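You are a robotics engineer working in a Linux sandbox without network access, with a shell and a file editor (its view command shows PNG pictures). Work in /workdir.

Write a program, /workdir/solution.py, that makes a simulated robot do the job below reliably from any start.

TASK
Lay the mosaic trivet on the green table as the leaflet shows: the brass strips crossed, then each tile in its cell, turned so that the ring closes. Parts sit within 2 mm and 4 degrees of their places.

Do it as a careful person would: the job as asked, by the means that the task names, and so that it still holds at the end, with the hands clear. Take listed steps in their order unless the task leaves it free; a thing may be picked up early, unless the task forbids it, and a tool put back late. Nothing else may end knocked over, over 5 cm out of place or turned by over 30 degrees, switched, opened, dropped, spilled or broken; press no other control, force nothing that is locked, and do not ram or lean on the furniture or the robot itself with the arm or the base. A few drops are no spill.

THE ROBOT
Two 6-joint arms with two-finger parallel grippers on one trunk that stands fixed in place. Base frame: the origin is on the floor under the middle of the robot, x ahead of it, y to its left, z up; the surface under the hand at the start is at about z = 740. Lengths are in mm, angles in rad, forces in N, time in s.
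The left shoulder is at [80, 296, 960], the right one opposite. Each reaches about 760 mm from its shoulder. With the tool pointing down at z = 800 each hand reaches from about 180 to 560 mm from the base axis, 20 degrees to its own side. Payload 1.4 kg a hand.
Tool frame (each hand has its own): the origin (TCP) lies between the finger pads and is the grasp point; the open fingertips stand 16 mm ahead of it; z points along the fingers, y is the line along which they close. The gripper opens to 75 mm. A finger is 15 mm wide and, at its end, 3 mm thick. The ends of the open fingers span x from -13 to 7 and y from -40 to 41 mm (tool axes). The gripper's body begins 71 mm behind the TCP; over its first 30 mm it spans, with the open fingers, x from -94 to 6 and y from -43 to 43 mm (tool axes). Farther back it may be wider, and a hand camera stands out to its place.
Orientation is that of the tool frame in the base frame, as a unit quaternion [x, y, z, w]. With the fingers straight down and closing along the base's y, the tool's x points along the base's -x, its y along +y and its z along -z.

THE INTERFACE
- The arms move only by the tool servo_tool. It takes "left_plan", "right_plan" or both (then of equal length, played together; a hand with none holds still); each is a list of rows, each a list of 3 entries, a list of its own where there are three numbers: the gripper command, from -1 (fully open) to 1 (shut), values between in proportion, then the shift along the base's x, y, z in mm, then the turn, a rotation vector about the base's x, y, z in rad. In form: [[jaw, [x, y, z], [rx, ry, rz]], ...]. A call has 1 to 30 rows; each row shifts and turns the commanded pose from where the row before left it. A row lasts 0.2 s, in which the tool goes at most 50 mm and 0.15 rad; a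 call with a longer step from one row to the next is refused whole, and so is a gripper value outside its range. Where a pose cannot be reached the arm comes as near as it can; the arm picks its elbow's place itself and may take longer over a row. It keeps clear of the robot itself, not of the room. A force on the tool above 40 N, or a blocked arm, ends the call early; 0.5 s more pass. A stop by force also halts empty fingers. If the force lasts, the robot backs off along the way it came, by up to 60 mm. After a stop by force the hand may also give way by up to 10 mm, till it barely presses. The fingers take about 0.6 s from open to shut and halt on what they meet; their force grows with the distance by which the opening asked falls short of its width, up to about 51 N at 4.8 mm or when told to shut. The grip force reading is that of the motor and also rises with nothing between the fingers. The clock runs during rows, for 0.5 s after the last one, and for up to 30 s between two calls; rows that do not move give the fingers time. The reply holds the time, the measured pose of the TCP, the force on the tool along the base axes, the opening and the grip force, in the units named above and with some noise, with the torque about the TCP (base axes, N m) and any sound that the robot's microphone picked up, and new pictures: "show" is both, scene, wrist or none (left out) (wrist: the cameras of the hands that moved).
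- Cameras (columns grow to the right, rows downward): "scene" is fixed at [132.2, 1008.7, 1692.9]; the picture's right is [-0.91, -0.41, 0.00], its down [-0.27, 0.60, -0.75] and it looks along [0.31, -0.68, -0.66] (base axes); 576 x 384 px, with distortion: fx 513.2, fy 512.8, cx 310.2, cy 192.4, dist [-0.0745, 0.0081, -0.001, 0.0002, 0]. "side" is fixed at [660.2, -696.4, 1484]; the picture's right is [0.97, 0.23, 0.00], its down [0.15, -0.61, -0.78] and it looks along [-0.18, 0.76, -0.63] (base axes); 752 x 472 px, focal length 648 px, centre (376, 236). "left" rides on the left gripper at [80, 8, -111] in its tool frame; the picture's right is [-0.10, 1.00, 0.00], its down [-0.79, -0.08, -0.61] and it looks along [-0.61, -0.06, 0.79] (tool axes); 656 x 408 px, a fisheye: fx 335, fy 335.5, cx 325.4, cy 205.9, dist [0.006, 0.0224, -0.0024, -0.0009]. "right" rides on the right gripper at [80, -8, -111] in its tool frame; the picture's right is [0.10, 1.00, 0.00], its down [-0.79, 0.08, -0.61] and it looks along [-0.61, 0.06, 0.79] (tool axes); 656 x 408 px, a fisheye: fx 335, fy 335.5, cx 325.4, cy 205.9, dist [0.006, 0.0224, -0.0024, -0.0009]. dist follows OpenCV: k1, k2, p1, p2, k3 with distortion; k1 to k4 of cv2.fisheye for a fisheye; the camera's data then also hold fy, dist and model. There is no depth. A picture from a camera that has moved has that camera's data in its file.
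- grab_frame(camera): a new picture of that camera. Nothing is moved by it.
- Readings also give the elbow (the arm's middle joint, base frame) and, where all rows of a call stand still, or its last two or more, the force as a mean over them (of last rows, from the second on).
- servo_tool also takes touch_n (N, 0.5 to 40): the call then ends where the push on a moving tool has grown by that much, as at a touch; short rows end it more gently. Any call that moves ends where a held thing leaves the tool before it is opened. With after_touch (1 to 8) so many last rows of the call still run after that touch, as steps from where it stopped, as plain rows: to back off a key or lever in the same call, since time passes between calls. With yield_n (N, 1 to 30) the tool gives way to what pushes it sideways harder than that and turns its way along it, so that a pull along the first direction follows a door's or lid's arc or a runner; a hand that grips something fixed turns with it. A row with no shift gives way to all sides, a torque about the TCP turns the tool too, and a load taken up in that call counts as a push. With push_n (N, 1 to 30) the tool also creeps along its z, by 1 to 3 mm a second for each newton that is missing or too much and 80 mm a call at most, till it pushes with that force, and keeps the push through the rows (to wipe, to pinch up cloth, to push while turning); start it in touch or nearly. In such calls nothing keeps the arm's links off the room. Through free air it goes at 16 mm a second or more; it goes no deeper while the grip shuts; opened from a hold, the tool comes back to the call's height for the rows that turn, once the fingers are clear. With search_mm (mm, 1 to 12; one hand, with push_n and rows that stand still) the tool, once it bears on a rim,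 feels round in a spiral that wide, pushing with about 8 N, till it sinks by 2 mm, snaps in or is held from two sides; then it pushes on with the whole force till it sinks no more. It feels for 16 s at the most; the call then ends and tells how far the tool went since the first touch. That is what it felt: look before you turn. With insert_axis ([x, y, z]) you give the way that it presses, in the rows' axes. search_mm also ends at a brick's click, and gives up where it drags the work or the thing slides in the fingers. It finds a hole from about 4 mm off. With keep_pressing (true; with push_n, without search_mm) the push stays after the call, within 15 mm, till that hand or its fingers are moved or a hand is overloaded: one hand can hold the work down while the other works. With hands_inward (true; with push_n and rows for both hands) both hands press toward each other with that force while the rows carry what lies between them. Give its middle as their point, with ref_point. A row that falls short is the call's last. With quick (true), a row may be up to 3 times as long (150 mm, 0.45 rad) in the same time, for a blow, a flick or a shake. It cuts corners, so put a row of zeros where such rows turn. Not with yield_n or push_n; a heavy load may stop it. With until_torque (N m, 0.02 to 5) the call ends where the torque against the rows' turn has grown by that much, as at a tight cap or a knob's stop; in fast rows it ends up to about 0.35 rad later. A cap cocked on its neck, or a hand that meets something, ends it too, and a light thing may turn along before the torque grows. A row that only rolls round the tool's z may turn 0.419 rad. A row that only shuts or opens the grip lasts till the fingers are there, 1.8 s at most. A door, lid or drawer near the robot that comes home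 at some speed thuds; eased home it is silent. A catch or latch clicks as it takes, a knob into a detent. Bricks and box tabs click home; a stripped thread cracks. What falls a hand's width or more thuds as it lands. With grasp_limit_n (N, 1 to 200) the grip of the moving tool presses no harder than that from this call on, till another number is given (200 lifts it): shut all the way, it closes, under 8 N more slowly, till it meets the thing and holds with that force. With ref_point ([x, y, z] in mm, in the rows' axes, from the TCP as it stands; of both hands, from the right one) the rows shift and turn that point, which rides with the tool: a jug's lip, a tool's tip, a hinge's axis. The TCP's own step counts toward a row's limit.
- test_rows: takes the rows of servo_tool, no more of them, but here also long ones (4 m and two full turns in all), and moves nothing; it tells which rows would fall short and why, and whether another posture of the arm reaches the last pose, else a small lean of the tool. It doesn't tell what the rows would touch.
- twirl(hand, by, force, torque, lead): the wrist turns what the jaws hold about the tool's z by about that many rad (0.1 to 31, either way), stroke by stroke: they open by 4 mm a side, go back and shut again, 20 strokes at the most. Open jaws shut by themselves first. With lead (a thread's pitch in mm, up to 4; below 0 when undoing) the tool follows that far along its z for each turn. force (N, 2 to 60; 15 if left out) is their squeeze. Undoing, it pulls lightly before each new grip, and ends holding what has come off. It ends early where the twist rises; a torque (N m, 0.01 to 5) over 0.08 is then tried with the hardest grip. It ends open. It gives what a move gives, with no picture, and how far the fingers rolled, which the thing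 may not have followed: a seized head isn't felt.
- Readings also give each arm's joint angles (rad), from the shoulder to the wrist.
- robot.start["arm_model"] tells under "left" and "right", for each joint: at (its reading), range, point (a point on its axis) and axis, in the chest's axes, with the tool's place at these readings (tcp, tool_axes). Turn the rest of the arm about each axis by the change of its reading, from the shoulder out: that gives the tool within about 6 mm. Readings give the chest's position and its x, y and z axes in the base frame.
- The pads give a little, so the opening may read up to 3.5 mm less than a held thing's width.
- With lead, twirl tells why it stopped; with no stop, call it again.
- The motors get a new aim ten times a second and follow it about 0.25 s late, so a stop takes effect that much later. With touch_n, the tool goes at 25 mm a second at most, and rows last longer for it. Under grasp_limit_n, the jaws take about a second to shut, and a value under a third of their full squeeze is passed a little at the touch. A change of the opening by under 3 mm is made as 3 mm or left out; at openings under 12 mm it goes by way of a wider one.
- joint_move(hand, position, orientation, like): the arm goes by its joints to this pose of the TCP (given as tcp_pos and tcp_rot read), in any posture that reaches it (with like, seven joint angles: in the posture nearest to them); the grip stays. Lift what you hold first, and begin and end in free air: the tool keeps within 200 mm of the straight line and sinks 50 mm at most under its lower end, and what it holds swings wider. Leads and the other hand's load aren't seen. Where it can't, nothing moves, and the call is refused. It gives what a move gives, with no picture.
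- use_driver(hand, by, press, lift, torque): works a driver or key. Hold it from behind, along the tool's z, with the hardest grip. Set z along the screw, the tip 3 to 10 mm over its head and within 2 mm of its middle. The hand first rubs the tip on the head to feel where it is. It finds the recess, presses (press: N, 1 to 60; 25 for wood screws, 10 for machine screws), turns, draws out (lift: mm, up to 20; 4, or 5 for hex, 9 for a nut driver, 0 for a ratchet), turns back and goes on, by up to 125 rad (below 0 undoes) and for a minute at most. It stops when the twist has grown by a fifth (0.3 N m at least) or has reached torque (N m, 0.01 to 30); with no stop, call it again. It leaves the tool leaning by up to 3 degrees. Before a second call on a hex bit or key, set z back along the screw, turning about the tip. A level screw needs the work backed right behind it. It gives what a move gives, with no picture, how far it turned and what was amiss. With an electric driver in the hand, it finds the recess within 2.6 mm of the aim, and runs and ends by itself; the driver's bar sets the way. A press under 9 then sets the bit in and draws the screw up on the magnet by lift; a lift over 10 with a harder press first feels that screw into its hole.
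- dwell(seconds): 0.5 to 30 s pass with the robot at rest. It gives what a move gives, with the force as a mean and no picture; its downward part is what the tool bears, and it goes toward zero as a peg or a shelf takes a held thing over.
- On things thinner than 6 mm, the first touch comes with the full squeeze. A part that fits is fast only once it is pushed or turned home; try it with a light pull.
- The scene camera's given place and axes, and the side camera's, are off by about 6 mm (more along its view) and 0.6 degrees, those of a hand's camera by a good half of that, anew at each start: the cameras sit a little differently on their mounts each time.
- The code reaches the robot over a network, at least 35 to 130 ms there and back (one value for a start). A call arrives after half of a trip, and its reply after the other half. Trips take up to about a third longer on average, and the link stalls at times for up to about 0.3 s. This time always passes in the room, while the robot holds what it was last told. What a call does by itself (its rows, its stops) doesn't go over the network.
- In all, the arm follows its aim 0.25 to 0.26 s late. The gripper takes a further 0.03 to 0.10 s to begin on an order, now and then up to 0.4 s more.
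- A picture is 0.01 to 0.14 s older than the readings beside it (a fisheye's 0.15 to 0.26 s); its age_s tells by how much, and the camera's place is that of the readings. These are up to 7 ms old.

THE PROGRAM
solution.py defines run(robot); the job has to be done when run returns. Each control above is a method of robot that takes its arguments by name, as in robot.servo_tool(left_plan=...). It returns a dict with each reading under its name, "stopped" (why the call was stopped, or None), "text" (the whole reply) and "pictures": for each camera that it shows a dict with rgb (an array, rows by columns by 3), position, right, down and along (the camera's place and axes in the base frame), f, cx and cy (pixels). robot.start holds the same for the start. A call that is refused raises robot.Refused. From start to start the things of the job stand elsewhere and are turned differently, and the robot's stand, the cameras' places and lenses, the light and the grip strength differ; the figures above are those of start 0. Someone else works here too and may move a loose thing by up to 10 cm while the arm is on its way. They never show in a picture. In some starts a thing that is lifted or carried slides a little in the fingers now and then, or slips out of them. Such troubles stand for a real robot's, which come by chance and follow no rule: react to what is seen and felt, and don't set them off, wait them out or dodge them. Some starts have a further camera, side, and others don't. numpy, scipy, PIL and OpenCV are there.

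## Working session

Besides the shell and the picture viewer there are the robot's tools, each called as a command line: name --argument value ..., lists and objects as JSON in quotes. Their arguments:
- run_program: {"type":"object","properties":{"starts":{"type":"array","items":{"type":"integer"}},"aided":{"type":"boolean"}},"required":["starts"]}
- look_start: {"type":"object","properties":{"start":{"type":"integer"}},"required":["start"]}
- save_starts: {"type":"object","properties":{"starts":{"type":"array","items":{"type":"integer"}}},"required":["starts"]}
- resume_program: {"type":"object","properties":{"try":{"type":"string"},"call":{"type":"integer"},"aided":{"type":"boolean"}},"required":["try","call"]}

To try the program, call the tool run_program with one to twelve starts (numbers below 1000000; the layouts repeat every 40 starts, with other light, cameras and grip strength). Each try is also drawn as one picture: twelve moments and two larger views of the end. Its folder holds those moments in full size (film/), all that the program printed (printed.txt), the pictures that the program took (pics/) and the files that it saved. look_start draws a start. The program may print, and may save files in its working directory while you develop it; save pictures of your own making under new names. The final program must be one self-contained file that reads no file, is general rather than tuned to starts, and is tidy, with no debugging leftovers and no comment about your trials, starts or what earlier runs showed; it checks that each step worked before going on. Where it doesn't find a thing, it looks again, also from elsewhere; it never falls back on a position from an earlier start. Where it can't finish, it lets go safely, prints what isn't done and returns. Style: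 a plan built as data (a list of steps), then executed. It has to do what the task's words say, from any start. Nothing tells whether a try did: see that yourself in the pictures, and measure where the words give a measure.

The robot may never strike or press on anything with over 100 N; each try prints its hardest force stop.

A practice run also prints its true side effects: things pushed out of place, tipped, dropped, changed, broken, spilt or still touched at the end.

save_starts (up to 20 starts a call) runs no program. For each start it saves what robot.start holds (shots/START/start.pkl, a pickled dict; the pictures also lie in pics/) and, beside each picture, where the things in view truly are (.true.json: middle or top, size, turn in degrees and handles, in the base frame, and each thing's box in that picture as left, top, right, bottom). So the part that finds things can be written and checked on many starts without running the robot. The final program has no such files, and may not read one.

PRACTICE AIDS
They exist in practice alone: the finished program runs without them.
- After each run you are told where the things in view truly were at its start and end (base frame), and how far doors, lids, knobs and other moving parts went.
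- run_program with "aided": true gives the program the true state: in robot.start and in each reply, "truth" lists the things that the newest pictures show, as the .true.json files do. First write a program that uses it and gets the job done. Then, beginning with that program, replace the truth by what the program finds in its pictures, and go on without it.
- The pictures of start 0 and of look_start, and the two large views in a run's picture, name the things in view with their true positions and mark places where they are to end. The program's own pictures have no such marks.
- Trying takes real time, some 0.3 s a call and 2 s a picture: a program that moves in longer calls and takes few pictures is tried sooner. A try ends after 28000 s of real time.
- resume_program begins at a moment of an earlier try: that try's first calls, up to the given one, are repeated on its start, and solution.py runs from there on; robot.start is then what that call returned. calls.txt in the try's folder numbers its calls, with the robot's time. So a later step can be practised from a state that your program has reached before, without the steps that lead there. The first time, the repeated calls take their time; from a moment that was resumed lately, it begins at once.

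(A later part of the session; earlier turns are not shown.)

```bash
cd /workdir; cat src/p3_arm.py; cat src/p5_planner.py
```

```text
# ---------------------------------------------------------------------------- arms

HANDS = ("left", "right")
TURNING_JOINTS = [0, 1, 3, 4, 5, 6]
ELBOW = 2
DOWN = pose(axes=np.diag([-1.0, 1.0, -1.0]))
FINGERTIP = np.array([6.3, 0.0, 16.0])
OPEN = 75.0


def hand_pose(place, yaw, lean):
    """The tool at a place, heading along yaw with its fingers leaning forward (degrees)."""
    return pose(place) @ spin(np.radians(yaw)) @ spin(np.radians(lean), (0, -1, 0)) @ DOWN


class Arm:
    """An arm's geometry, its calibration and its last readings."""

    def __init__(self, start, hand):
        self.hand = hand
        self.side = 1 if hand == "left" else -1
        model = start["arm_model"][hand]
        chest = pose(start["chest position"], squared_up(np.transpose(start["chest axes"])))
        self.rest = np.array(model["at"])[TURNING_JOINTS]
        self.limits = np.array(model["range"])[TURNING_JOINTS].T
        self.limits[0, ELBOW] = 0.4
        self.pivots = apply(chest, np.array(model["point"])[TURNING_JOINTS])
        self.axes = unit(np.array(model["axis"])[TURNING_JOINTS] @ chest[:3, :3].T)
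        self.rest_tool = chest @ pose(model["tcp"], squared_up(np.transpose(model["tool_axes"])))
        self.errors = np.zeros(9)
        self.correction = np.eye(4)
        self.read(start)
        self.aim = self.joints
        self.sag = np.zeros(6)
        self.settlings = 0
        self.adrift = False
        self.jaw = -1.0
        picture = start["pictures"][hand]
        axes = squared_up(np.transpose([picture["right"], picture["down"], picture["along"]]))
        self.mount = inverse(self.reading) @ pose(picture["position"], axes)
        self.held = None
        self.grip = None

    def read(self, reply):
        self.joints = np.array(reply[f"{self.hand}_joint angles"])[TURNING_JOINTS]
        self.reading = pose(reply[f"{self.hand}_tcp_pos"],
                            Rotation.from_quat(reply[f"{self.hand}_tcp_rot"]).as_matrix())
        self.width = reply[f"{self.hand}_width"]
        # The tool's place is read more finely than the joints are.
        tool, jacobian = self.forward(self.joints)
        weighted = jacobian.T / np.repeat([0.12, 0.0007], 3) ** 2
        self.joints += np.linalg.solve(weighted @ jacobian + np.eye(6) / 0.0006 ** 2,
                                       weighted @ world_step(tool, self.reading))

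    def forward(self, joints):
        """The tool's pose at these joint angles, and how each joint shifts and turns it."""
        link = np.eye(4)
        pivots, axes = np.empty((2, 6, 3))
        for index, angle in enumerate(joints - self.rest):
            pivots[index], axes[index] = apply(link, self.pivots[index]), link[:3, :3] @ self.axes[index]
            swing = turn(self.axes[index] * angle)
            link = link @ pose(self.pivots[index] - swing @ self.pivots[index], swing)
        tool = link @ self.rest_tool
        return tool, np.vstack([np.cross(axes, tool[:3, 3] - pivots).T, axes.T])

    def calibrated(self, joints):
        """The same for joints that read so, given the errors of their zeros and of the arm's foot."""
        tool, jacobian = self.forward(joints + self.errors[:6])
        return pose(self.errors[6:]) @ tool, jacobian

    def tool_at(self, joints):
        return self.calibrated(joints)[0]

    @property
    def tool(self):
        return self.correction @ self.tool_at(self.joints)

    def solve(self, target, seed=None):
        """Joint readings that put the tool at the target, and by how much they miss it."""
        if seed is None:
            offset = target[:3, 3] - 167 * target[:3, 2] - self.pivots[0]
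            seed = np.array([self.axes[0, 2] * np.arctan2(offset[1], offset[0]), 0.7, 1.5, 0.7, 1.57, 0.0])
        joints, scale = np.clip(seed, *self.limits), np.array([1, 1, 1, 200, 200, 200.0])
        for _ in range(30):
            tool, jacobian = self.calibrated(joints)
            error, jacobian = world_step(tool, target) * scale, jacobian * scale[:, None]
            free = np.ones(6, bool)
            for _ in range(2):
                usable = jacobian * free
                step = np.linalg.solve(usable.T @ usable + 30 * np.eye(6), usable.T @ error)
                free &= np.where(step < 0, joints > self.limits[0], joints < self.limits[1])
            moved = np.clip(joints + step * min(1, 0.5 / (np.abs(step).max() + 1e-9)), *self.limits)
            joints, change = moved, np.abs(moved - joints).max()
            if change < 1e-4:
                break
        return joints, np.linalg.norm(error)

    def joints_for(self, target):
        return self.solve(inverse(self.correction) @ target, self.joints)[0]

    def rows_through(self, aims, stride):
        """Rows that take the command through these joint angles, at most stride mm at a time."""
        rows = []
        for aim in aims:
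            step = world_step(self.forward(self.aim)[0], self.forward(aim)[0])
            count = int(max(np.linalg.norm(step[:3]) / stride, np.linalg.norm(step[3:]) / 0.14)) + 1
            rows += [[self.jaw, (step[:3] / count).tolist(), (step[3:] / count).tolist()]] * count
            self.aim = aim
        return rows

    def view(self, picture, joints):
        view = View(picture, self.tool_at(joints) @ self.mount)
        view.mask_hand(self.mount, self.width)
        return view

    def find_mount(self, pictures):
        """Correct the camera's place on the hand by where the fingers show in its pictures."""
        fits = [fit(View(picture, self.mount), Fingers(self.width), np.eye(4), spread(3.5, 0.3, 0.3))
                for picture in pictures]
        step = np.median([step_between(np.eye(4), seen.pose) for seen in fits], 0)
        self.mount = inverse(stepped(np.eye(4), step)) @ self.mount


# ---------------------------------------------------------------------------- choosing grasps

LEANS = (-30, -15, 0, 10, 20, 28, 35, 41, 46, 50, 53)
HOVER = 40.0
LEVEL = 0.045
FULL_REACH = 690.0
TIPS = np.array([0.0, 0.0, FINGERTIP[2], 1.0])

# The robot's own parts as boxes: the beam that carries the arms, their feet, and a hand that is parked.
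BEAM = pose((0, 0, 826)), np.array([166.0, 500.0, 42.0])
FEET = [(pose((80, 296 * side, 920)), np.array([42.0, 42.0, 90.0])) for side in (-1, 1)]
PARKED = {side: (pose((220, 380 * side, 1050)), np.array([150.0, 85.0, 130.0])) for side in (-1, 1)}

# A pinch lies so far back from the part's middle, with the jaws so wide, and may be askew by
# some degrees, which reaches farther. Only an exact pinch tells how the part sits in the fingers.
Pinch = namedtuple("Pinch", "back width askew exact cost leans", defaults=[LEANS])
TILE_PINCHES = (Pinch(0, 64, 0, True, 0), Pinch(12, 64, 0, True, 1),
                *(Pinch(19 - abs(askew) / 2, 75, askew, False, 2 + abs(askew) / 8) for askew in (0, -12, 12, -24, 24)))
STANDING_PINCHES = (Pinch(14, 26, 0, True, 0), Pinch(50, 26, 0, True, 1.5),
                    *(Pinch(back, 15, askew, False, 2 + abs(askew) / 10)
                      for back in (14, 50) for askew in (-15, 15, -30, 30)))
FLAT_PINCHES = (Pinch(0, 30, 0, True, 0), Pinch(50, 30, 0, False, 2),
                *(Pinch(0, 36, askew, False, 5) for askew in (-25, 25)))
RAKE_PINCHES = (Pinch(66, 26, 0, True, 0, (35, 41)),)

# The tool's pose in the part's axes is twist @ hold before the fingers close, and hold after.
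Grasp = namedtuple("Grasp", "arm hold twist width exact")
Move = namedtuple("Move", "cost grasp goal")


class Trouble(Exception):
    """A step didn't go as meant."""


def hand_points(width):
    """Points on the outside of the fingers, the gripper's body, the camera and the wrist."""
    finger = np.array([(6.3, 2.6, 16), (-5.3, 2.6, 16), (6.3, 5, 2), (-18, 2, 2), (6.3, 7.5, -11),
                       (-30, 2, -11), (6.4, 16, -31), (6.4, 24, -51), (-55, 2, -40)]) + (0, width / 2, 0)
    body = [(6, 43, -71), (-45, 43, -71), (-94, 43, -71), (-94, 14, -71), (45, 25, -100), (92, 22, -104),
            (35, 40, -167)]
    one = np.vstack([finger, body])
    return np.vstack([one, one * (1, -1, 1)])


def part_points(part):
    return np.array(list(product(np.linspace(-1, 1, 5), (-1, 1), (-1, 1)))) * part.half


def box_gaps(box, points):
    return (np.abs(apply(inverse(box[0]), points)) - box[1]).max(1)


def extent(part, direction):
    """The part's size along a direction given in its own axes."""
    return 2 * np.abs(direction[:3]) @ part.half


def grasp_pose(height, back, lean):
    """The tool with the lowest corner of its fingertips at this height."""
    middle = height + 5.8 * abs(np.sin(np.radians(lean)))
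    return hand_pose((-back, 0, middle), 0, lean) @ pose((-0.5, 0, -FINGERTIP[2]))


def lean_of(tool):
    return np.degrees(np.arccos(-tool[2, 2]))


def grasps(part, arms, only=None):
    """The ways to take hold of the part as it lies, each as a move that goes nowhere yet."""
    if isinstance(part, Tile):
        pinches, quarters, axis, height = TILE_PINCHES, range(4), UP, 0.0
    elif part.flat:
        pinches, quarters, axis, height = FLAT_PINCHES, (0, 2), UP, -STRIP_HALF[1]
    else:
        pinches, quarters, axis, height = STANDING_PINCHES, (0, 2), AHEAD, -2.0
    for arm, pinch, quarter in product(arms, only or pinches, quarters):
        side = uppermost(part.pose) @ spin(quarter * np.pi / 2)
        twist = side @ spin(np.radians(pinch.askew), axis) @ inverse(side)
        for lean in pinch.leans:
            # A leaning finger has to stay between the strips that cross the one it holds.
            back = pinch.back - (0.4 * max(lean - 15, 0) if pinch is STANDING_PINCHES[0] else 0)
            back = -back if lean < 0 and isinstance(part, Tile) else back
            yield Move(pinch.cost + ((lean - 15) / 20) ** 2,
                       Grasp(arm, side @ grasp_pose(height, back, lean), twist, pinch.width, pinch.exact), None)


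def distance_from(arm, place):
    """How far out the arm has to reach for a place. An arm that falls short does so the more when it is stretched."""
    way = (place - arm.pivots[0])[:2]
    return max(np.linalg.norm(way), np.linalg.norm(way - 1.5 * arm.errors[6:8]))


def grip_angle(grip):
    """How far the fingers lean when the strip that they hold is level."""
    return np.degrees(np.arctan2(grip[2, 0], -grip[0, 0]) % (2 * np.pi))


def swung(grip, angle):
    """The grip after the strip has turned between the pads to this angle."""
    pads = np.array([0.5, 0, 11])
    return pose(pads) @ spin(np.radians(angle - grip_angle(grip)), LEFT) @ pose(-pads) @ grip


def sloping(foot, slope):
    """A strip that slopes down by so many degrees along the foot's x, and rests there on its end."""
    return foot @ spin(np.radians(slope), LEFT) @ pose(STRIP_HALF * (-1, 0, np.sign(90 - slope)))


def inward(arm, part):
    return unit((arm.pivots[0] - part.pose[:3, 3]) * (1, 1, 0))


def raking_pose(arm, foot, slope):
    """The tool when the strip that it holds slopes down and away from the shoulder to this place."""
    ahead, aside, _ = foot - arm.pivots[0]
    return sloping(pose(foot) @ spin(np.arctan2(aside, ahead)), slope) @ inverse(arm.grip)


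def swing_poses(grip, foot, slopes, angle):
    """The tool's way while a strip that rests on its end goes from one slope to another and turns to the angle."""
    return [sloping(foot, slope) @ inverse(swung(grip, now))
            for slope, now in np.linspace((slopes[0], grip_angle(grip)), (slopes[1], angle), 7)]


def cheapest(moves):
    return sorted((move for move in moves if move.cost < np.inf), key=lambda move: move.cost)


def unlike(moves, count):
    """The cheapest moves that differ in the arm or in the side from which it takes the part."""
    return cheapest({(move.grasp.arm, *move.grasp.hold[:3, 1].round()): move for move in moves[::-1]}.values())[:count]


class Planner:
    """Chooses arms, grasps and paths by what the arms can reach and what is in the way."""

    def __init__(self, world):
        self.world = world
        self.troubled = []

    @staticmethod
    def strain(arm, tool, width=OPEN):
        """A cost that rises near the ends of the joints' ranges and near the robot itself, endless out of reach."""
        if tool[2, 2] > -0.3:
            return np.inf
        joints, miss = arm.solve(tool)
        if miss > 1:
            return np.inf
        points = np.vstack([apply(where, hand_points(width)) for where in (tool, arm.forward(joints)[0])])
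        gap = min(box_gaps(box, points).min() for box in (BEAM, *FEET, PARKED[-arm.side]))
        if gap < 0:
            return np.inf
        room = np.minimum(joints - arm.limits[0], arm.limits[1] - joints)
        margins = np.where(np.arange(6) == ELBOW, 0.5, 0.2)
        return (7 * np.sum(np.maximum(1 - room / margins, 0) ** 2) + 16 * max(1 - gap / 40, 0) ** 2
                + 0.6 * (joints[4] - np.pi / 2) ** 2 + 0.05 * joints[5] ** 2)

    def crowding(self, tool, width, boxes):
        """A cost that rises as the hand, leaning a little more than meant, comes near anything."""
        local = hand_points(width)
        points = apply(tool @ pose(FINGERTIP) @ spin(0.05, LEFT) @ pose(-FINGERTIP), local)
        flat, tall = self.world.clutter.gaps(points, self.world.table)
        for box in boxes:
            flat = np.minimum(flat, box_gaps(box, points))
        behind = FINGERTIP[2] - local[:, 2]
        flat = np.where(behind > 0, np.minimum(flat, points[:, 2] - self.world.table), flat)
        margins = 3 + 0.14 * behind
        return ((np.where(behind > 40, 12, 2) * np.clip(1 - flat / margins, 0, 3) ** 2).max()
                + 6 * np.clip(1 - tall / (margins + 12), 0, 3).max() ** 2)

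    def cost(self, arm, tool, width, boxes):
        """What it costs to bring the hand down to this pose."""
        strain = self.strain(arm, tool, width)
        if strain < np.inf:
            strain = max(strain, self.strain(arm, pose(UP * HOVER) @ tool, width))
        if strain == np.inf:
            return strain
        again = sum(other is arm and np.linalg.norm(step_between(where, tool) / np.repeat([80, 0.5], 3)) < 1
                    for other, where in self.troubled)
        return strain + self.crowding(tool, width, boxes) + 3 * again

    def picking(self, part, moves, where):
        """The moves with the cost added of picking the part up there, cheapest first."""
        boxes = self.world.boxes(part)
        clutter = self.world.clutter
        if (isinstance(part, Strip) and not part.flat and abs(where[2, 0]) < LEVEL
                and where[2, 3] > self.world.table + 7 and clutter.to_covered[clutter.grid.index(where[:3, 3])] < 12):
            # The holder has ribs under a strip's ends.
            moves = [move for move in moves if abs((move.grasp.hold @ TIPS)[0]) < 30]
        points = apply(where, part_points(part))

        def cost_of(grasp):
            tool = where @ grasp.twist @ grasp.hold
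            hidden = hidden_by([BEAM], (tool @ grasp.arm.mount)[:3, 3] + UP * HOVER, points).mean()
            return self.cost(grasp.arm, tool, grasp.width, boxes) + 30 * hidden

        return cheapest(Move(cost + cost_of(grasp), grasp, goal) for cost, grasp, goal in moves)

    def placing(self, part, moves, goals, weight=1):
        """The moves taken on to each of their arm's goals, cheapest first."""
        boxes = self.world.boxes(part)
        return cheapest(Move(cost + weight * self.cost(grasp.arm, goal @ grasp.hold,
                                                       extent(part, grasp.hold[:, 1]), boxes), grasp, goal)
                        for cost, grasp, _ in moves for goal in goals[grasp.arm])

    def seating(self, part, moves, goals):
        """The same where the part has to fit, so that the camera needs to see it from above."""
        return cheapest(Move(cost + max(lean_of(goal @ grasp.hold) - 30, 0) ** 2 / 45, grasp, goal)
                        for cost, grasp, goal in self.placing(part, moves, goals, 2))

    def route(self, part, goals, pinches=None):
        """The next move toward the goals that each arm has, and whether it gets there or only to a better grasp."""
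        arms = self.world.arms.values()
        exact = [move for move in grasps(part, goals, pinches) if move.grasp.exact]
        level = np.abs(part.pose[2, :3]).max() > 0.9995 or isinstance(part, Tile)
        direct = self.seating(part, self.picking(part, exact, part.pose), goals)[:1] if level else []
        if direct and direct[0].cost < 6:
            return direct[0], True
        firsts = unlike(self.picking(part, grasps(part, arms), part.pose), 3)
        finishes = unlike(self.seating(part, exact, goals), 3)
        staged = []
        for spot in self.free_spots(part):
            stops = self.placing(part, firsts, dict.fromkeys(arms, [spot]))
            seconds = stops and self.picking(part, finishes, spot)
            if seconds:
                staged.append(stops[0]._replace(cost=stops[0].cost + seconds[0].cost + 2))
        best = min(direct + staged, key=lambda move: move.cost, default=None)
        if best is None:
            raise Trouble(f"the {part.name} is out of reach")
        return best, any(best is move for move in direct)

    def room(self, part, where, boxes):
        """How far the part, lying there, would be from anything else."""
        clutter, points = self.world.clutter, apply(where, part_points(part))
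        return min([clutter.to_covered[clutter.grid.index(points)].min()]
                   + [(np.abs(apply(inverse(other), points)) - half)[:, :2].max(1).min() for other, half in boxes])

    def pull(self, arm, tile, reach):
        """The shift, nearly square to one of its sides, that best draws in a tile from beyond the reach, if any does."""
        frame, ways = self.world.frame, [np.zeros(3)]
        fixed = [(frame.pose @ wall, frame.wall_half) for wall in frame.walls] + [frame.handle()]
        least = min(self.room(tile, tile.pose, fixed) - 8, 6)
        for quarter, slant in product(range(4), (0.1, 0.35)):
            along = unit((levelled(tile.pose) @ spin(quarter * np.pi / 2))[:3, 0] + slant * inward(arm, tile))
            ways.append(along * next((run for run in range(0, 60, 10)
                                      if self.room(tile, pose(along * (run + 10)) @ tile.pose, fixed) < least), 60))
        distances = [distance_from(arm, tile.pose[:3, 3] + way) for way in ways]
        return ways[np.argmin(distances)] if distances[0] > reach and min(distances) < distances[0] - 15 else None

    def free_spots(self, part):
        """Poses for the part on bare table within easy reach."""
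        world, spots = self.world, []
        boxes, lying = world.boxes(part), inverse(uppermost(part.pose))
        for x, y, yaw in product(range(270, 420, 35), range(-240, 241, 60), range(0, 360, 30)):
            where = pose((x, y, world.table + extent(part, lying[2]) / 2)) @ spin(np.radians(yaw)) @ lying
            detour = np.hypot(x - 330, y - np.clip(part.pose[1, 3], -120, 120))
            spots.append((min(self.room(part, where, boxes), 45) - 0.03 * detour, where))
        return [where for _, where in sorted(spots, key=lambda spot: -spot[0])[:72]]

    def resting_place(self, arm):
        """Where the arm can set down what it holds."""
        part, hold = arm.held, inverse(arm.grip)
        part.pose = hand_pose((300, 0, 0), 0, 20) @ arm.grip
        part.pose[:3, 3] = arm.tool[:3, 3]
        moves = self.placing(part, [Move(0, Grasp(arm, hold, np.eye(4), 0, False), None)],
                             {arm: self.free_spots(part)})
        if not moves:
            raise Trouble(f"there is no room to set the {part.name} down")
        return moves[0].goal

    def swing_way(self, arm, slopes, angle):
        """The tool's way for swinging the strip that the arm holds about a foot on bare table."""
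        arm.held.pose = pose(arm.tool[:3, 3])
        boxes = self.world.boxes()
        ways = [swing_poses(arm.grip, spot @ pose(STRIP_HALF * (1, 0, -1)), slopes, angle)
                for spot in self.free_spots(arm.held)]
        costs = [self.cost(arm, tools[0], 3, boxes) + self.cost(arm, tools[-1], 3, boxes) for tools in ways]
        if min(costs) == np.inf:
            raise Trouble("there is no room to swing the strip")
        return ways[np.argmin(costs)]

    def viewpoints(self, place, headings, best_lean):
        """Arms and poses from which a place is seen along the headings (degrees, cost), best first and unlike."""
        boxes, looks = self.world.boxes(), []
        for arm, (yaw, extra), lean, distance in product(self.world.arms.values(), headings,
                                                         (-15, 0, 15, 30, 42), (185, 240)):
            sight = apply(arm.mount, distance * np.array([0, -np.sin(0.3), np.cos(0.3)]))
            tool = hand_pose(place, yaw, lean) @ pose(-sight)
            strain = self.strain(arm, tool)
            if strain < np.inf and not hidden_by([BEAM], (tool @ arm.mount)[:3, 3], (place - 30 * AHEAD)[None])[0]:
                looks.append((strain + self.crowding(tool, OPEN, boxes) + extra + ((lean - best_lean) / 25) ** 2
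                              + (distance - 185) / 40 + np.linalg.norm((tool - arm.tool)[:3, 3]) / 300, yaw, arm, tool))
        looks.sort(key=lambda look: look[0])
        while looks and looks[0][0] < 15:
            _, yaw, arm, tool = looks[0]
            yield arm, tool
            looks = [look for look in looks if np.cos(np.radians(look[1] - yaw)) < 0.85]

    def views_of(self, part):
        """Viewpoints for a part: a strip from its side, a tile from above."""
        if isinstance(part, Tile):
            return self.viewpoints(part.pose[:3, 3], [(yaw, 0) for yaw in range(-120, 121, 40)], 5)
        along = np.degrees(heading(part.pose))
        return self.viewpoints(part.pose[:3, 3], [(along + side * (90 + off), (off / 30) ** 2)
                                                  for side in (-1, 1) for off in (0, -25, 25, -45, 45)],
                               0 if part.flat else 28)

    def path(self, arm, goal):
        """Joint angles along a way to the goal that stays low, but clear of everything."""
        world, start = self.world, arm.tool_at(arm.joints)
        end = arm.solve(goal)[0]
        count = int(max(np.linalg.norm(goal[:3, 3] - start[:3, 3]) / 45, np.abs(end - arm.joints).max() / 0.25)) + 1
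        if count == 1:
            return [end]
        local = hand_points(arm.width)
        if arm.held:
            local = np.vstack([local, apply(arm.grip, part_points(arm.held))])
        stations = []
        for share in np.linspace(0, 1, count + 1):
            seed = arm.joints + share * (end - arm.joints)
            tool = pose(start[:3, 3] + share * (goal - start)[:3, 3], arm.tool_at(seed)[:3, :3])
            points = apply(tool, local)
            near_tall = world.clutter.to_tall[world.clutter.grid.index(points)] < 25
            floor = world.table + np.where(near_tall, Clutter.tall + 20, 48)
            lift = max((floor - points[:, 2]).max(), 0)
            front, _, top = apply(BEAM[0], BEAM[1]) + 20
            push = (front - points[points[:, 2] + lift < top, 0]).max(initial=0)
            stations.append((seed, tool, (push, 0, lift)))
        shifts = ndimage.maximum_filter1d([shift for _, _, shift in stations], 3, axis=0)
        return [arm.solve(pose(shift) @ tool, seed)[0] for (seed, tool, _), shift in zip(stations, shifts)] + [end]
```

```bash
cd /workdir; cat src/p4_world.py
```

```text
# ---------------------------------------------------------------------------- finding things

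ZERO_SPREAD = np.array([0.015, 0.03, 0.04, 0.06, 0.025, 0.045])
PLAY_SPREAD = np.array([0.005, 0.003, 0.004, 0.004, 0.005, 0.007])


class Grid:
    """A lattice over the table, for pictures redrawn as if seen from straight above."""

    def __init__(self, step, low=(130, -620), high=(880, 560)):
        self.step, self.low = step, np.array(low, float)
        self.places = np.stack(np.meshgrid(*(np.arange(a, b, step) for a, b in zip(low, high)),
                                           indexing="ij"), 2)

    def points(self, height):
        return np.dstack([self.places, np.full(self.places.shape[:2], height)])

    def index(self, points):
        cells = np.round((points[..., :2] - self.low) / self.step).astype(int)
        return tuple(np.clip(cells[..., axis], 0, self.places.shape[axis] - 1) for axis in range(2))

    def stencil(self, radius, angle):
        """Coordinates, in axes turned by the angle, of the lattice points round a centre."""
        span = np.arange(-round(radius / self.step), round(radius / self.step) + 1) * self.step
        x, y = np.meshgrid(span, span, indexing="ij")
        return x * np.cos(angle) + y * np.sin(angle), y * np.cos(angle) - x * np.sin(angle)

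    def peaks(self, scores, angles, least, apart):
        """Local maxima over place and angle as (score, x, y, angle), best first."""
        best = np.max(scores, 0)
        tops = (best > least) & (best == ndimage.maximum_filter(best, round(2 * apart / self.step) + 1))
        return sorted(((best[i, j], *self.places[i, j], angles[np.argmax([s[i, j] for s in scores])])
                       for i, j in np.argwhere(tops)), reverse=True)


def correlate(image, kernel):
    return cv2.filter2D(image, -1, kernel.astype(np.float32), borderType=cv2.BORDER_CONSTANT)


def frame_candidates(view, table):
    """Places where the picture shows a dark square ring of the frame's size."""
    grid, angles = Grid(4), np.radians(np.arange(-45, 45, 5))
    pixels = view.project(grid.points(table + CORK_HEIGHT + WALL_HEIGHT - 2))
    clear = sample(view.clear, pixels)
    dark = sample((view.rgb.max(2) < 0.55 * TABLE_COLOUR[1]).astype(np.float32), pixels) * clear
    dark = cv2.GaussianBlur(dark, (0, 0), 0.8)
    scores = []
    for angle in angles:
        radius = np.max(np.abs(grid.stencil(148, angle)), 0)
        ring, beside = np.abs(radius - 84) < 5, np.abs(np.abs(radius - 84) - 17) < 4
        scores.append(correlate(dark, ring / ring.sum() - beside / beside.sum()))
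    return grid.peaks(scores, angles, 0.25, 40)[:2]


def quarter_toward(square, other):
    """The whole quarter turns that bring a square's heading nearest to another's."""
    return spin(np.pi / 2 * round((heading(other) - heading(square)) / (np.pi / 2)))


def handle_evidence(view, frame):
    """How much each of the frame's four sides seems to carry the ring handle."""
    around = np.linspace(-2, 2, 16)
    circle = np.c_[np.cos(around), np.sin(around), np.zeros(16)]
    evidence = []
    for quarter in range(4):
        middle = frame @ spin(quarter * np.pi / 2) @ pose((HANDLE_MIDDLE, 0, WALL_HEIGHT - 2))
        pixels = view.project(apply(middle, [circle * (HANDLE_RADIUS + more) for more in (-4, 12)]))
        ring, outside = sample(view.look("dark"), pixels)
        clear = sample(view.clear, pixels).min(0) > 0.99
        evidence.append((np.tanh(ring - outside) * clear).sum())
    return np.array(evidence)


def tile_candidates(view, table, grid, patterns=PATTERNS):
    """Places where a tile's pattern shows, as (score, pattern, pose)."""
    pixels = view.project(grid.points(table + 2 * TILE_HALF[2]))
    clear = sample(view.clear, pixels)
    light = np.minimum(sample(cv2.GaussianBlur(view.rgb.min(2), (0, 0), 0.8), pixels), 220) * clear
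    scores, angles = {pattern: [] for pattern in patterns}, {pattern: [] for pattern in patterns}
    for angle in np.radians(np.arange(0, 90, 15)):
        x, y = grid.stencil(35, angle)
        inside = np.maximum(np.abs(x), np.abs(y)) < 24
        mean, square, seen = (correlate(image, inside / inside.sum()) for image in (light, light ** 2, clear))
        scale = (seen > 0.9) / np.sqrt((np.maximum(square - mean ** 2, 0) + 150) * inside.sum())
        for pattern in patterns:
            white = cv2.GaussianBlur(np.kron(stones(pattern), np.ones((4, 4))), (0, 0), 1.5)
            kernel = ndimage.map_coordinates(white, 25.5 - 4 * np.array([x, y]) / STONE, order=1, mode="nearest")
            kernel = (kernel - kernel[inside].mean()) * inside
            for quarter in range(1 if pattern == "centre" else 4):
                scores[pattern].append(correlate(light, np.rot90(kernel, quarter) / np.linalg.norm(kernel)) * scale)
                angles[pattern].append(angle + quarter * np.pi / 2)
    found = [(score, pattern, pose((x, y, table + TILE_HALF[2])) @ spin(angle)) for pattern in patterns
             for score, x, y, angle in grid.peaks(scores[pattern], angles[pattern], 0.66, 14)]
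    return sorted(found, key=lambda candidate: -candidate[0])


def tile_colour(view, pattern, where):
    """The tile with this pattern whose colour is nearest to what shows there, and how far off that is."""
    plain = ndimage.binary_erosion(~stones(pattern), border_value=pattern == "centre")
    points = np.array([((6 - row) * STONE, (6 - column) * STONE, TILE_HALF[2])
                       for row, column in np.argwhere(plain)])
    seen = np.median(sample(view.rgb, view.project(apply(where, points))[None])[0], 0)
    distances = {}
    for name, (its_pattern, _, colour) in TILES.items():
        if its_pattern == pattern:
            # Light scales a colour, and sheen adds white to it.
            mix = np.c_[colour, np.full(3, 100.0)]
            amounts = np.linalg.solve(mix.T @ mix + np.diag([600, 400]), mix.T @ seen + (600, 0))
            distances[name] = np.sqrt(np.sum((mix @ amounts - seen) ** 2) + 600 * (amounts[0] - 1) ** 2
                                      + 400 * min(amounts[1], 0) ** 2 * 9)
    name = min(distances, key=distances.get)
    return name, distances[name]


def strip_candidates(views, table, grid):
    """Places where the pictures show a brass line of a strip's length, as (score, pose)."""
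    points = grid.points(table + 9)
    total, weight = np.zeros((2, *points.shape[:2]), np.float32)
    for view in views:
        pixels, way = view.project(points), view.eye[:3, 3] - points
        share = sample(view.clear, pixels) * (200 * way[..., 2] / (way ** 2).sum(2)) ** 4
        total += share * np.clip(sample(view.look("brass"), pixels) - 0.6, 0, 1.5)
        weight += share
    brass = total / (weight + 1e-4)
    angles = np.radians(np.arange(-90, 90, 3))
    scores = []
    for angle in angles:
        x, y = grid.stencil(96, angle)
        line = np.clip(4 - np.abs(y), 0, 2) * (np.abs(x) < 82)
        ends = (np.abs(y) < 4) * (np.abs(np.abs(x) - 90) < 4)
        flanks = [(np.abs(side * y - 13) < 3) * (np.abs(x) < 82) for side in (-1, 1)]
        middle = correlate(brass, line / line.sum() - 0.1 * ends / ends.sum())
        scores.append(middle - np.maximum(*(correlate(brass, flank / flank.sum()) for flank in flanks)))
    found = []
    for score, x, y, angle in grid.peaks(scores, angles, 0.2, 10):
        where = pose((x, y, table + 9)) @ spin(angle)
        line = apply(where, np.outer(np.linspace(-80, 80, 17), (1, 0, 0)))
        shared = [(np.abs(apply(inverse(other), line)[:, :2]) < (88, 9)).all(1).sum() for _, other in found]
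        if max(shared, default=0) < 6:
            found.append((score, where))
    return found


def strip_fit(view, seed, table, boxes, flat):
    """The best fit near the seed of a strip that lies flat or stands on edge, on the table or on something."""
    way, lying = seed[:3, 3] - view.eye[:3, 3], spin(flat * np.pi / 2, AHEAD)
    best = Fit(seed, None, 0.0, 0.0)
    for height, slope in ((1.5, 2), (14, 5), (23.5, 2)) if flat else ((5, 2), (13, 2), (13, 6)):
        where = pose(seed[:3, 3] + way / way[2] * (table + height - seed[2, 3])) @ spin(heading(seed)) @ lying
        doubt = np.diag(np.r_[12, 5, 2.5, np.radians([2, slope, 2.5])] ** 2)
        seen = fit(view, Strip(where), where, in_axes(doubt, lying[:3, :3]), boxes)
        best = max(best, seen, key=lambda other: other.support)
        if not 0.25 < best.support < 0.9 and height > 10:
            break
    return best


def telling(view, seed):
    """How well a picture shows a strip, and whether it lies flat or stands."""
    line = apply(seed, np.outer(np.linspace(-80, 80, 17), AHEAD))
    eye = apply(inverse(seed), view.eye[:3, 3])
    aside, above = np.abs(unit(eye[1:]))
    return sample(view.clear, view.project(line)[None]).mean() ** 2 * (0.4 + abs(above - aside)) / (eye @ eye)


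def notch_evidence(view, where):
    """Above zero if the strip's notches show toward its z, below zero if they show opposite."""
    face = np.sign(apply(inverse(where), view.eye[:3, 3])[1]) * STRIP_HALF[1]
    along = np.arange(-54, 54, 0.5)
    strengths = []
    for side in (1, -1):
        points = np.stack(np.broadcast_arrays(along, face, side * np.array([[2.0], [3.0], [4.0]])), 2)
        colours = sample(view.rgb, view.project(apply(where, points))).mean(0)
        odd = np.linalg.norm(colours - ndimage.median_filter(colours, (41, 1), mode="nearest"), axis=1)
        both = np.sqrt(np.prod(ndimage.uniform_filter1d(odd, 6).reshape(2, -1), 0))
        strengths.append(both[np.abs(along[:len(both)] + PITCH / 2) < 3].max() + 4)
    return np.log(strengths[0] / strengths[1])


class Clutter:
    """Whatever else is on the table. Dark patches count as flat, all others as tall."""
    flat, tall = 12.0, 100.0

    def __init__(self):
        self.grid = Grid(6)
        self.bare = np.zeros(self.grid.places.shape[:2], bool)
        self.darkness = np.zeros(self.bare.shape)
        self.to_covered = self.to_tall = self.to_edge = np.full(self.bare.shape, np.inf)

    def note(self, view, table):
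        soft = cv2.GaussianBlur(view.rgb, (0, 0), 1.2)
        red, green, blue = np.moveaxis(soft, 2, 0)
        rough = np.linalg.norm(cv2.morphologyEx(np.log(soft + 30), cv2.MORPH_GRADIENT, np.ones((3, 3))), axis=2)
        bare = ((green > red) & (green < 1.4 * red) & (green > blue) & (green < 1.5 * blue)
                & (green > 50) & (rough < 0.075) & (view.clear > 0))
        labels, _ = ndimage.label(ndimage.binary_opening(bare, iterations=3))
        bare = (labels > 0) & (np.bincount(labels.ravel()) > 1500)[labels]
        dark = (soft.max(2) < 115) & (np.ptp(soft, axis=2) < 0.4 * soft.max(2)) & (red < 1.2 * blue)
        layers = np.dstack([bare, view.clear * (dark - 0.4)]).astype(np.float32)
        bare, darkness = np.moveaxis(sample(layers, view.project(self.grid.points(table))), 2, 0)
        self.bare |= bare > 0.99
        self.darkness += darkness

    def redraw(self, known):
        """Leave out the known things (pose, half size) and work out the distances to the rest."""
        for where, half in known:
            local = apply(inverse(where), self.grid.points(where[2, 3]))
            self.bare |= (np.abs(local) < half + 7).all(2)
        labels, _ = ndimage.label(self.bare)
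        top = np.argwhere(labels == np.argmax(np.bincount(labels[self.bare])))
        beyond = cv2.fillConvexPoly(np.ones(labels.shape, np.uint8), cv2.convexHull(top[:, ::-1].astype(np.int32)), 0)
        covered = ndimage.binary_opening(~self.bare, iterations=2)
        tall = ndimage.binary_opening(covered & (self.darkness <= 0), iterations=2)
        tall &= self.grid.places[..., 0] > 210
        self.to_covered, self.to_tall, self.to_edge = (
            self.grid.step * (ndimage.distance_transform_edt(~area) - ndimage.distance_transform_edt(area))
            for area in (covered, tall, beyond > 0))

    def gaps(self, points, table):
        """How far each point is from the flat things and from the tall ones."""
        cells, heights = self.grid.index(points), points[..., 2] - table
        return (np.maximum(self.to_covered[cells], heights - self.flat),
                np.maximum(self.to_tall[cells] - 10, heights - self.tall))


class World:
    """What is known of the table, the frame and the parts, and the arms' calibration."""

    def __init__(self, start):
        self.arms = {hand: Arm(start, hand) for hand in HANDS}
        self.table = 740.0
        self.frame = Frame()
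        self.tiles = {colour: Tile(colour) for colour in TILES}
        self.strips = []
        self.clutter = Clutter()
        self.covariance = self.first_covariance()

    def first_covariance(self):
        """Doubt about each arm's errors and the frame's pose. Mid-table, a tool's place reads nearly true."""
        blocks = []
        for arm in self.arms.values():
            jacobian = arm.calibrated(arm.solve(hand_pose((450, 260 * arm.side, 860), 0, 0))[0])[1]
            causes = np.diag(np.r_[ZERO_SPREAD, 7, 7, 6])
            causes[6:, :6] = -jacobian[:3] * ZERO_SPREAD
            blocks.append(causes @ causes.T)
        return block_diag(*blocks, spread(40, 0.1, 10, height=2))

    def loose_parts(self):
        held = [arm.held for arm in self.arms.values()]
        return [part for part in [*self.tiles.values(), *self.strips]
                if part.pose is not None and part not in self.frame.parts and part not in held]

    def boxes(self, without=None):
        """Everything known that can hide something else or be in its way."""
        return ([(self.frame.pose @ where, half) for where, half in self.frame.boxes()]
                + [(part.pose, part.half) for part in self.loose_parts() if part is not without])

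    def redraw_clutter(self):
        self.clutter.redraw([(self.frame.pose, np.full(3, WALL_OUTER)), self.frame.handle()] + self.boxes())

    def frame_sensitivity(self, arm, joints):
        """How the frame's apparent pose depends on the filter's state, and its scatter from joint play."""
        tool, jacobian = arm.calibrated(joints)
        lever, axes = self.frame.pose[:3, 3] - tool[:3, 3], self.frame.pose[:3, :3]
        by_joints = -np.vstack([axes.T @ (jacobian[:3] + np.cross(jacobian[3:].T, lever).T),
                                axes.T @ jacobian[3:]])
        by_arm = np.c_[by_joints, np.vstack([-axes.T, np.zeros((3, 3))])]
        sensitivity = np.hstack([by_arm * (hand == arm.hand) for hand in HANDS] + [np.eye(6)])
        return sensitivity, by_joints * PLAY_SPREAD ** 2 @ by_joints.T + spread(0.5, 0.1, 0.1)

    def calibrate(self, arm, joints, view, seen):
        """Take in a fit of the frame: refine the joint offsets and the frame's pose, and place the camera."""
        sensitivity, scatter = self.frame_sensitivity(arm, joints)
        expected = sensitivity @ self.covariance @ sensitivity.T + scatter
        weight = seen.information @ np.linalg.inv(expected @ seen.information + np.eye(6))
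        gain = self.covariance @ sensitivity.T @ weight
        surprise = step_between(self.frame.pose, seen.pose)
        dbg("    frame sup %.2f vis %.2f chi %.1f" % (seen.support, seen.visible, surprise @ weight @ surprise))  #D
        if surprise @ weight @ surprise > 25:
            return False
        change = gain @ surprise
        self.covariance = self.covariance - gain @ sensitivity @ self.covariance
        self.covariance = (self.covariance + self.covariance.T) / 2
        for index, hand in enumerate(HANDS):
            self.arms[hand].errors = self.arms[hand].errors + change[9 * index:9 * index + 9]
        apparent = stepped(self.frame.pose, expected @ weight @ surprise)
        self.frame.pose = stepped(self.frame.pose, change[18:])
        self.table = self.frame.pose[2, 3] - CORK_HEIGHT
        view.eye = self.frame.pose @ inverse(apparent) @ view.eye
        return True

    def sight_frame(self, arm, joints, view, boxes=(), doubt=0.0, least=(0.55, 0.12)):
        """Fit the frame where it is expected and calibrate on it. Tells whether it was there."""
        sensitivity, scatter = self.frame_sensitivity(arm, joints)
        expected = sensitivity @ self.covariance @ sensitivity.T + 2 * scatter + doubt
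        seen = fit(view, self.frame, self.frame.pose, expected, boxes)
        show(view, self.frame, seen, boxes, "frame")  #D
        if seen.support < least[0] or seen.visible < least[1]:
            return False
        self.covariance[18:, 18:] += doubt
        return self.calibrate(arm, joints, view, seen)

    def frame_fits(self, shots):
        """Each arm's best fit of the frame, wherever that is, in its pictures (arm, joints, view)."""
        body, fits = Frame(), []
        for shot in shots:
            view = shot[2]
            for _, x, y, angle in frame_candidates(view, self.table)[:2]:
                where = pose((x, y, self.table + CORK_HEIGHT)) @ spin(angle)
                seen = fit(view, body, where, spread(7, 4, 3, 14))
                distance = np.linalg.norm((view.eye - seen.pose)[:3, 3])
                if seen.support > 0.65 and seen.visible > 0.25:
                    fits.append((seen.support ** 3 * seen.visible ** 0.3 / distance ** 0.5, seen, shot))
                    break
        best = {}
        for _, seen, shot in sorted(fits, key=lambda entry: -entry[0]):
            best.setdefault(shot[0], (inverse(shot[2].eye) @ seen.pose, seen, shot))
        return list(best.values())

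    def find_frame(self, shots):
        """Find the frame and its handle, and calibrate the arms on it. Tells whether it was found."""
        fits = self.frame_fits(shots)
        if not fits:
            return False
        first, known = fits[0][1].pose, self.frame.pose is not None
        first = first @ quarter_toward(first, self.frame.pose if known else first)
        self.frame.pose = pose((*first[:2, 3], self.table + CORK_HEIGHT)) @ spin(heading(first))
        for _ in range(1 if known else 2):
            fresh = self.first_covariance()
            self.covariance = block_diag(self.covariance[:18, :18], fresh[18:, 18:]) if known else fresh
            for local, seen, (arm, joints, view) in fits:
                view.eye = arm.tool_at(joints) @ arm.mount
                quarter = quarter_toward(view.eye @ local, self.frame.pose)
                self.calibrate(arm, joints, view, Fit(
                    view.eye @ local @ quarter, in_axes(seen.information, quarter[:3, :3]), 1, 1))
        placed = {}
        for arm, joints, view in sorted(shots, key=lambda shot: np.linalg.norm((shot[2].eye - first)[:3, 3])):
            view.eye = arm.tool_at(joints) @ arm.mount
            if self.sight_frame(arm, joints, view, least=(0.7, 0.25)):
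                placed[view] = inverse(self.frame.pose) @ view.eye
        for arm, joints, view in shots:
            view.eye = self.frame.pose @ placed[view] if view in placed else arm.tool_at(joints) @ arm.mount
        evidence = sum((handle_evidence(view, self.frame.pose) for view in placed), np.zeros(4))
        quarter = spin(np.argmax(evidence) * np.pi / 2)
        self.frame.pose = self.frame.pose @ quarter
        axes = block_diag(np.eye(18), quarter[:3, :3], quarter[:3, :3])
        self.covariance = axes.T @ self.covariance @ axes
        dbg("frame", len(placed), self.frame.pose[:3, 3], np.degrees(heading(self.frame.pose)), evidence)  #D
        return evidence.max() > 5

    def find_tiles(self, views, height):
        """Look all over the pictures for the tiles whose place isn't known, lying so high over the table."""
        wanted, best = {colour: tile for colour, tile in self.tiles.items() if tile.pose is None}, {}
        patterns = {tile.pattern for tile in wanted.values()}
        doubt = spread(3, 6, 5, 5) if height else spread(2.5, 1, 5, 3)
        for view in views if wanted else ():
            eye, taken = view.eye[:3, 3], []
            grid = Grid(2.5, eye[:2] - 260, eye[:2] + 340)
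            for _, pattern, where in tile_candidates(view, self.table + height, grid, patterns)[:14]:
                colour, mismatch = tile_colour(view, pattern, where)
                if colour not in wanted or mismatch > 35 or any(
                        np.linalg.norm(other - where[:3, 3]) < 40 for other in taken):
                    continue
                seen = fit(view, wanted[colour], where, doubt, self.boxes())
                merit = seen.support * seen.visible / np.sqrt(np.linalg.norm(seen.pose[:3, 3] - eye))
                if seen.support > 0.58 and merit > best.get(colour, (0, None))[0]:
                    best[colour] = merit, seen.pose
                if seen.support > 0.58:
                    taken.append(seen.pose[:3, 3])
        for colour, (_, where) in best.items():
            wanted[colour].pose = where

    def find_again(self, tile, view):
        """Look all over a picture for a tile on the table. Tells whether it was found."""
        earlier, tile.pose = tile.pose, None
        self.find_tiles([view], 0)
        found = tile.pose is not None
        tile.pose = tile.pose if found else earlier
        return found

    def find_strips(self, views):
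        """Look for the strips that aren't seated yet."""
        found = []
        for score, seed in strip_candidates(views, self.table, Grid(2, (150, -600), (820, 500)))[:14]:
            line = apply(seed, np.outer(np.linspace(-85, 85, 18), AHEAD))
            cells = self.clutter.grid.index(line)
            seated = any(np.abs(apply(inverse(self.frame.pose @ part.seat), line)[:, 1]).max() < 14
                         for part in self.frame.parts if isinstance(part, Strip))
            if seated or np.median(self.clutter.to_edge[cells]) < 20:
                continue
            shown = sorted(views, key=lambda view: -telling(view, seed))[:2]
            ways = [[strip_fit(view, seed, self.table, self.boxes(), flat) for view in shown] for flat in (False, True)]
            seen = max(max(ways, key=lambda fits: sum(seen.support for seen in fits)),
                       key=lambda seen: seen.support * seen.visible ** 0.3)
            merit = score * seen.support ** 3 * (0.3 + np.mean(self.clutter.to_tall[cells] > 6))
            dbg("  strip?", "%.2f %.2f %.2f" % (merit, score, seen.support), seen.pose[:3, 3], [[round(100 * f.support) for f in w] for w in ways])  #D
            if seen.support > 0.7 and merit > 0.15:
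                found.append((merit, seen.pose))
        missing = 4 - sum(isinstance(part, Strip) for part in self.frame.parts)
        self.strips = [Strip(where) for _, where in sorted(found, key=lambda pair: -pair[0])[:missing]]

    def find_parts(self, views):
        """Find every part that isn't seated, and map the rest of what is on the table."""
        self.strips = []
        for tile in self.tiles.values():
            if tile not in self.frame.parts:
                tile.pose = None
        for height in (0, CORK_HEIGHT, CORK_HEIGHT + WALL_HEIGHT):
            self.find_tiles(views, height)
        self.clutter = Clutter()
        for view in views:
            self.clutter.note(view, self.table)
        self.redraw_clutter()
        self.find_strips(views)
```

```bash
cd /workdir; cat src/p6_motion.py; sed -n 292,322p src/p7_job.py; ls dev; ls shots | tr '\n' ' '
```

```text
# ---------------------------------------------------------------------------- moving

# A swing of each joint's command that just overcomes its friction.
TREMOR = np.array([0.011, 0.027, -0.020, 0.013, 0.014, 0.015])
LOOSE, FIRM = 3, 200


class Motion:
    """Moves the arms, allowing for their soft and sticky joints, and takes their pictures."""

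    def __init__(self, robot, world, planner):
        self.robot, self.world, self.planner = robot, world, planner

    def play(self, paths, stride=40.0, rest=0, show="none", **options):
        """Send each arm's command through its joint angles, then rest for some rows."""
        plans = {arm: arm.rows_through(aims, stride) for arm, aims in paths.items()}
        length = max(map(len, plans.values())) + rest
        for arm, rows in plans.items():
            rows += [[arm.jaw, [0, 0, 0], [0, 0, 0]]] * (length - len(rows))
        for first in range(0, length, 30):
            try:
                reply = self.robot.servo_tool(show=show if first + 30 >= length else "none", **options, **{
                    f"{arm.hand}_plan": rows[first:first + 30] for arm, rows in plans.items()})
            except self.robot.Refused as refusal:
                self.break_off(paths, refusal)
            for arm in self.world.arms.values():
                arm.read(reply)
            if reply["stopped"]:
                self.break_off(paths, reply["stopped"])
            if "out of reach" in reply["text"] and not all(arm.adrift for arm in paths):
                self.break_off(paths, "the arm doesn't get there")
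        return reply

    @staticmethod
    def break_off(arms, reason):
        for arm in arms:
            arm.aim, arm.adrift = arm.joints, True
        raise Trouble(reason)

    def pictures(self, arms):
        return self.play({arm: [] for arm in arms}, rest=1, show="wrist")["pictures"]

    def look(self, arm):
        return arm.view(self.pictures([arm])[arm.hand], arm.joints)

    def set_jaws(self, arm, width):
        jaw = 1 - 2 * width / OPEN
        if jaw != arm.jaw:
            arm.jaw = jaw
            self.play({arm: []}, rest=1)

    def squeeze(self, arm, force):
        self.play({arm: []}, rest=4, grasp_limit_n=force)

    def park(self, arm):
        goal = hand_pose((270, 380 * arm.side, self.world.table + 200), 10 * arm.side, 0)
        if np.linalg.norm(arm.tool[:3, 3] - goal[:3, 3]) > 40:
            self.play({arm: self.planner.path(arm, goal)})

    def travel(self, arm, goal, alone=True):
        """A long move, with the other arm out of the way."""
        for other in self.world.arms.values():
            if alone and other is not arm:
                self.park(other)
        arm.correction, arm.sag, arm.settlings = np.eye(4), arm.sag / 2, 0
        path = self.planner.path(arm, goal)
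        # The more the elbow straightens, the longer the hand creeps on after the motors have stopped.
        stretch = np.ptp(1 / np.sin(np.array([arm.joints[ELBOW], path[-1][ELBOW]]) / 2))
        self.play({arm: [joints + arm.sag for joints in path]}, 30.0 if arm.held else 48.0,
                  rest=int(min(0.4 * stretch * np.linalg.norm(arm.errors[6:]), 20)))

    def glide(self, arm, legs, tail):
        """Go through nearby poses (rows, pose) with a tremor that keeps the joints from sticking."""
        aims = [arm.aim]
        for rows, target in legs:
            aims += list(np.linspace(aims[-1], arm.joints_for(target) + arm.sag, rows + 1)[1:])
        sizes = np.r_[np.ones(len(aims) - 1), np.linspace(1, 0, tail)]
        aims = aims[1:] + aims[-1:] * tail
        self.play({arm: [aim + TREMOR * size * (-1) ** row for row, (aim, size) in enumerate(zip(aims, sizes))]})
        dbg("      glide", (1000 * (arm.joints + arm.sag - aims[-1])).round(), world_step(target, arm.tool)[:3].round(1), (1000 * arm.sag).round(), level=2)  #D

    def settle(self, arm, target):
        """Come to rest at a pose in free air, learning how far the joints hang behind their command."""
        rows = int(np.linalg.norm(world_step(arm.tool, target) * (1, 1, 1, 100, 100, 100)) / 7) + 1
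        self.glide(arm, [(rows, target)], 12)
        arm.settlings += 1
        arm.sag = np.clip(arm.sag + (arm.joints_for(target) - arm.joints) / (arm.settlings + 0.8), -0.05, 0.05)

    def regain(self, arm):
        """Find out, in free air, where a stop has left the arm's command."""
        self.park(arm)
        arm.sag = np.zeros(6)
        self.play({arm: [arm.aim + TREMOR * size * (-1) ** row for row, size in enumerate(np.linspace(1, 0, 12))]})
        arm.aim, arm.adrift = arm.joints, False

    def relax(self, arm):
        """Stop pushing."""
        self.play({arm: [arm.joints + arm.sag]}, 10.0)

    def shift(self, arm, way, stride=8.0):
        """Go along a straight line without tremor, with the command ahead by the joints' friction."""
        goal = arm.joints_for(pose(way) @ arm.tool)
        friction = np.sign(goal - arm.joints) * np.minimum(np.abs(goal - arm.joints), 0.45 * np.abs(TREMOR))
        self.play({arm: [arm.joints + arm.sag + friction, goal + arm.sag + friction]}, stride)

    def touch(self, arm, target):
        """Lower the fingertips gently onto what is thought to be at the target. Tells how much higher it was."""
        def above():
            return (arm.tool @ pose(FINGERTIP) - target @ pose(FINGERTIP))[2, 3]

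        self.shift(arm, -UP * (above() + 10), 2.0)
        dbg("    touch %.1f" % above(), world_step(target, arm.tool)[:3].round(1))  #D
        return above()
            overhang = -inward(arm, tile) * 2 * tile.half[2] / np.tan(np.radians(slope))
            return raking_pose(arm, behind + overhang + along * run + UP * (lift - tile.half[2]), slope)

        slope = next((slope for slope in (60, 55, 50, 45) if self.planner.strain(arm, tool(slope, 0, 15)) < 2), 40)
        self.motion.travel(arm, tool(slope, 0, 70))
        self.motion.settle(arm, tool(slope, 0, 40))
        self.align(arm, tool(slope, 0, 40), arm.grip @ (STRIP_HALF[0], 0, 0, 1), (4, 3, 5, 3))
        run = np.linalg.norm(way) + 9
        self.motion.glide(arm, [(10, tool(slope, 0, -3)), (16, tool(slope, run, -2))], 2)
        self.motion.glide(arm, [(3, tool(slope, run - 14, 5)), (5, tool(slope, run - 14, 60))], 1)
        tile.pose = pose(way) @ tile.pose

    def take_rake(self, arm):
        """Take a standing strip by its end and swing it round till it points along the fingers."""
        for _ in range(MOVES):
            strip = min((strip for strip in self.world.strips if not strip.flat), default=None,
                        key=lambda strip: np.linalg.norm(strip.pose[:2, 3] - (330, 120 * arm.side)))
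            if strip is None:
                break
            if not strip.inspected:
                self.inspect_strip(strip)
            elif self.take(strip, {arm: self.planner.free_spots(strip)}, RAKE_PINCHES):
                arm.grip = arm.grip @ spin(np.pi * (arm.grip[2, 2] > 0), AHEAD)
                arm.grip = arm.grip @ spin(np.pi * (arm.grip[0, 0] > 0))
                self.swing(arm, (100, 125), 103)
                return self.motion.shift(arm, UP * 45)
        raise Trouble("there is no strip to rake with")

    def draw_in(self, arm, tile):
        """Clear the way in front of a far tile, and rake it in with a strip."""
        way = inward(arm, tile)
base.py
bench.py
cal.pkl
cal2.pkl
cam.py
ed.py
ex1.py
ex10.py
ex11.py
ex12.py
ex13.py
ex2.py
ex20.py
ex21.py
ex3.py
ex4.py
ex5.py
ex6.py
ex7.py
ex8.py
ex9.py
fing.pkl
fing.py
fing2.py
fit0.py
fit1.pkl
fit1.py
forces.py
gaps.py
hook.py
lagdata.py
lay.py
lib.py
mont.py
pics.py
pics2.py
poses005.pkl
relief.py
replay.py
sv.py
t.py
t10.py
t11.py
t12.py
t13.py
t14.py
t15.py
t16.py
t17.py
t18.py
t2.py
t20.py
t21.py
t22.py
t23.py
t24.py
t25.py
t26.py
t27.py
t28.py
t3.py
t30.py
t31.py
t32.py
t33.py
t34.py
t35.py
t36.py
t4.py
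t40.py
t41.py
t42.py
t43.py
t44.py
t45.py
t46.py
t47.py
t5.py
t6.py
t7.py
t8.py
t9.py
top.py
truth.py
v1.py
v2.py
world.py
0 1 10 11 12 13 14 15 16 17 18 19 2 20 21 22 23 24 25 26 27 28 29 3 4 5 6 7 8 9 
```

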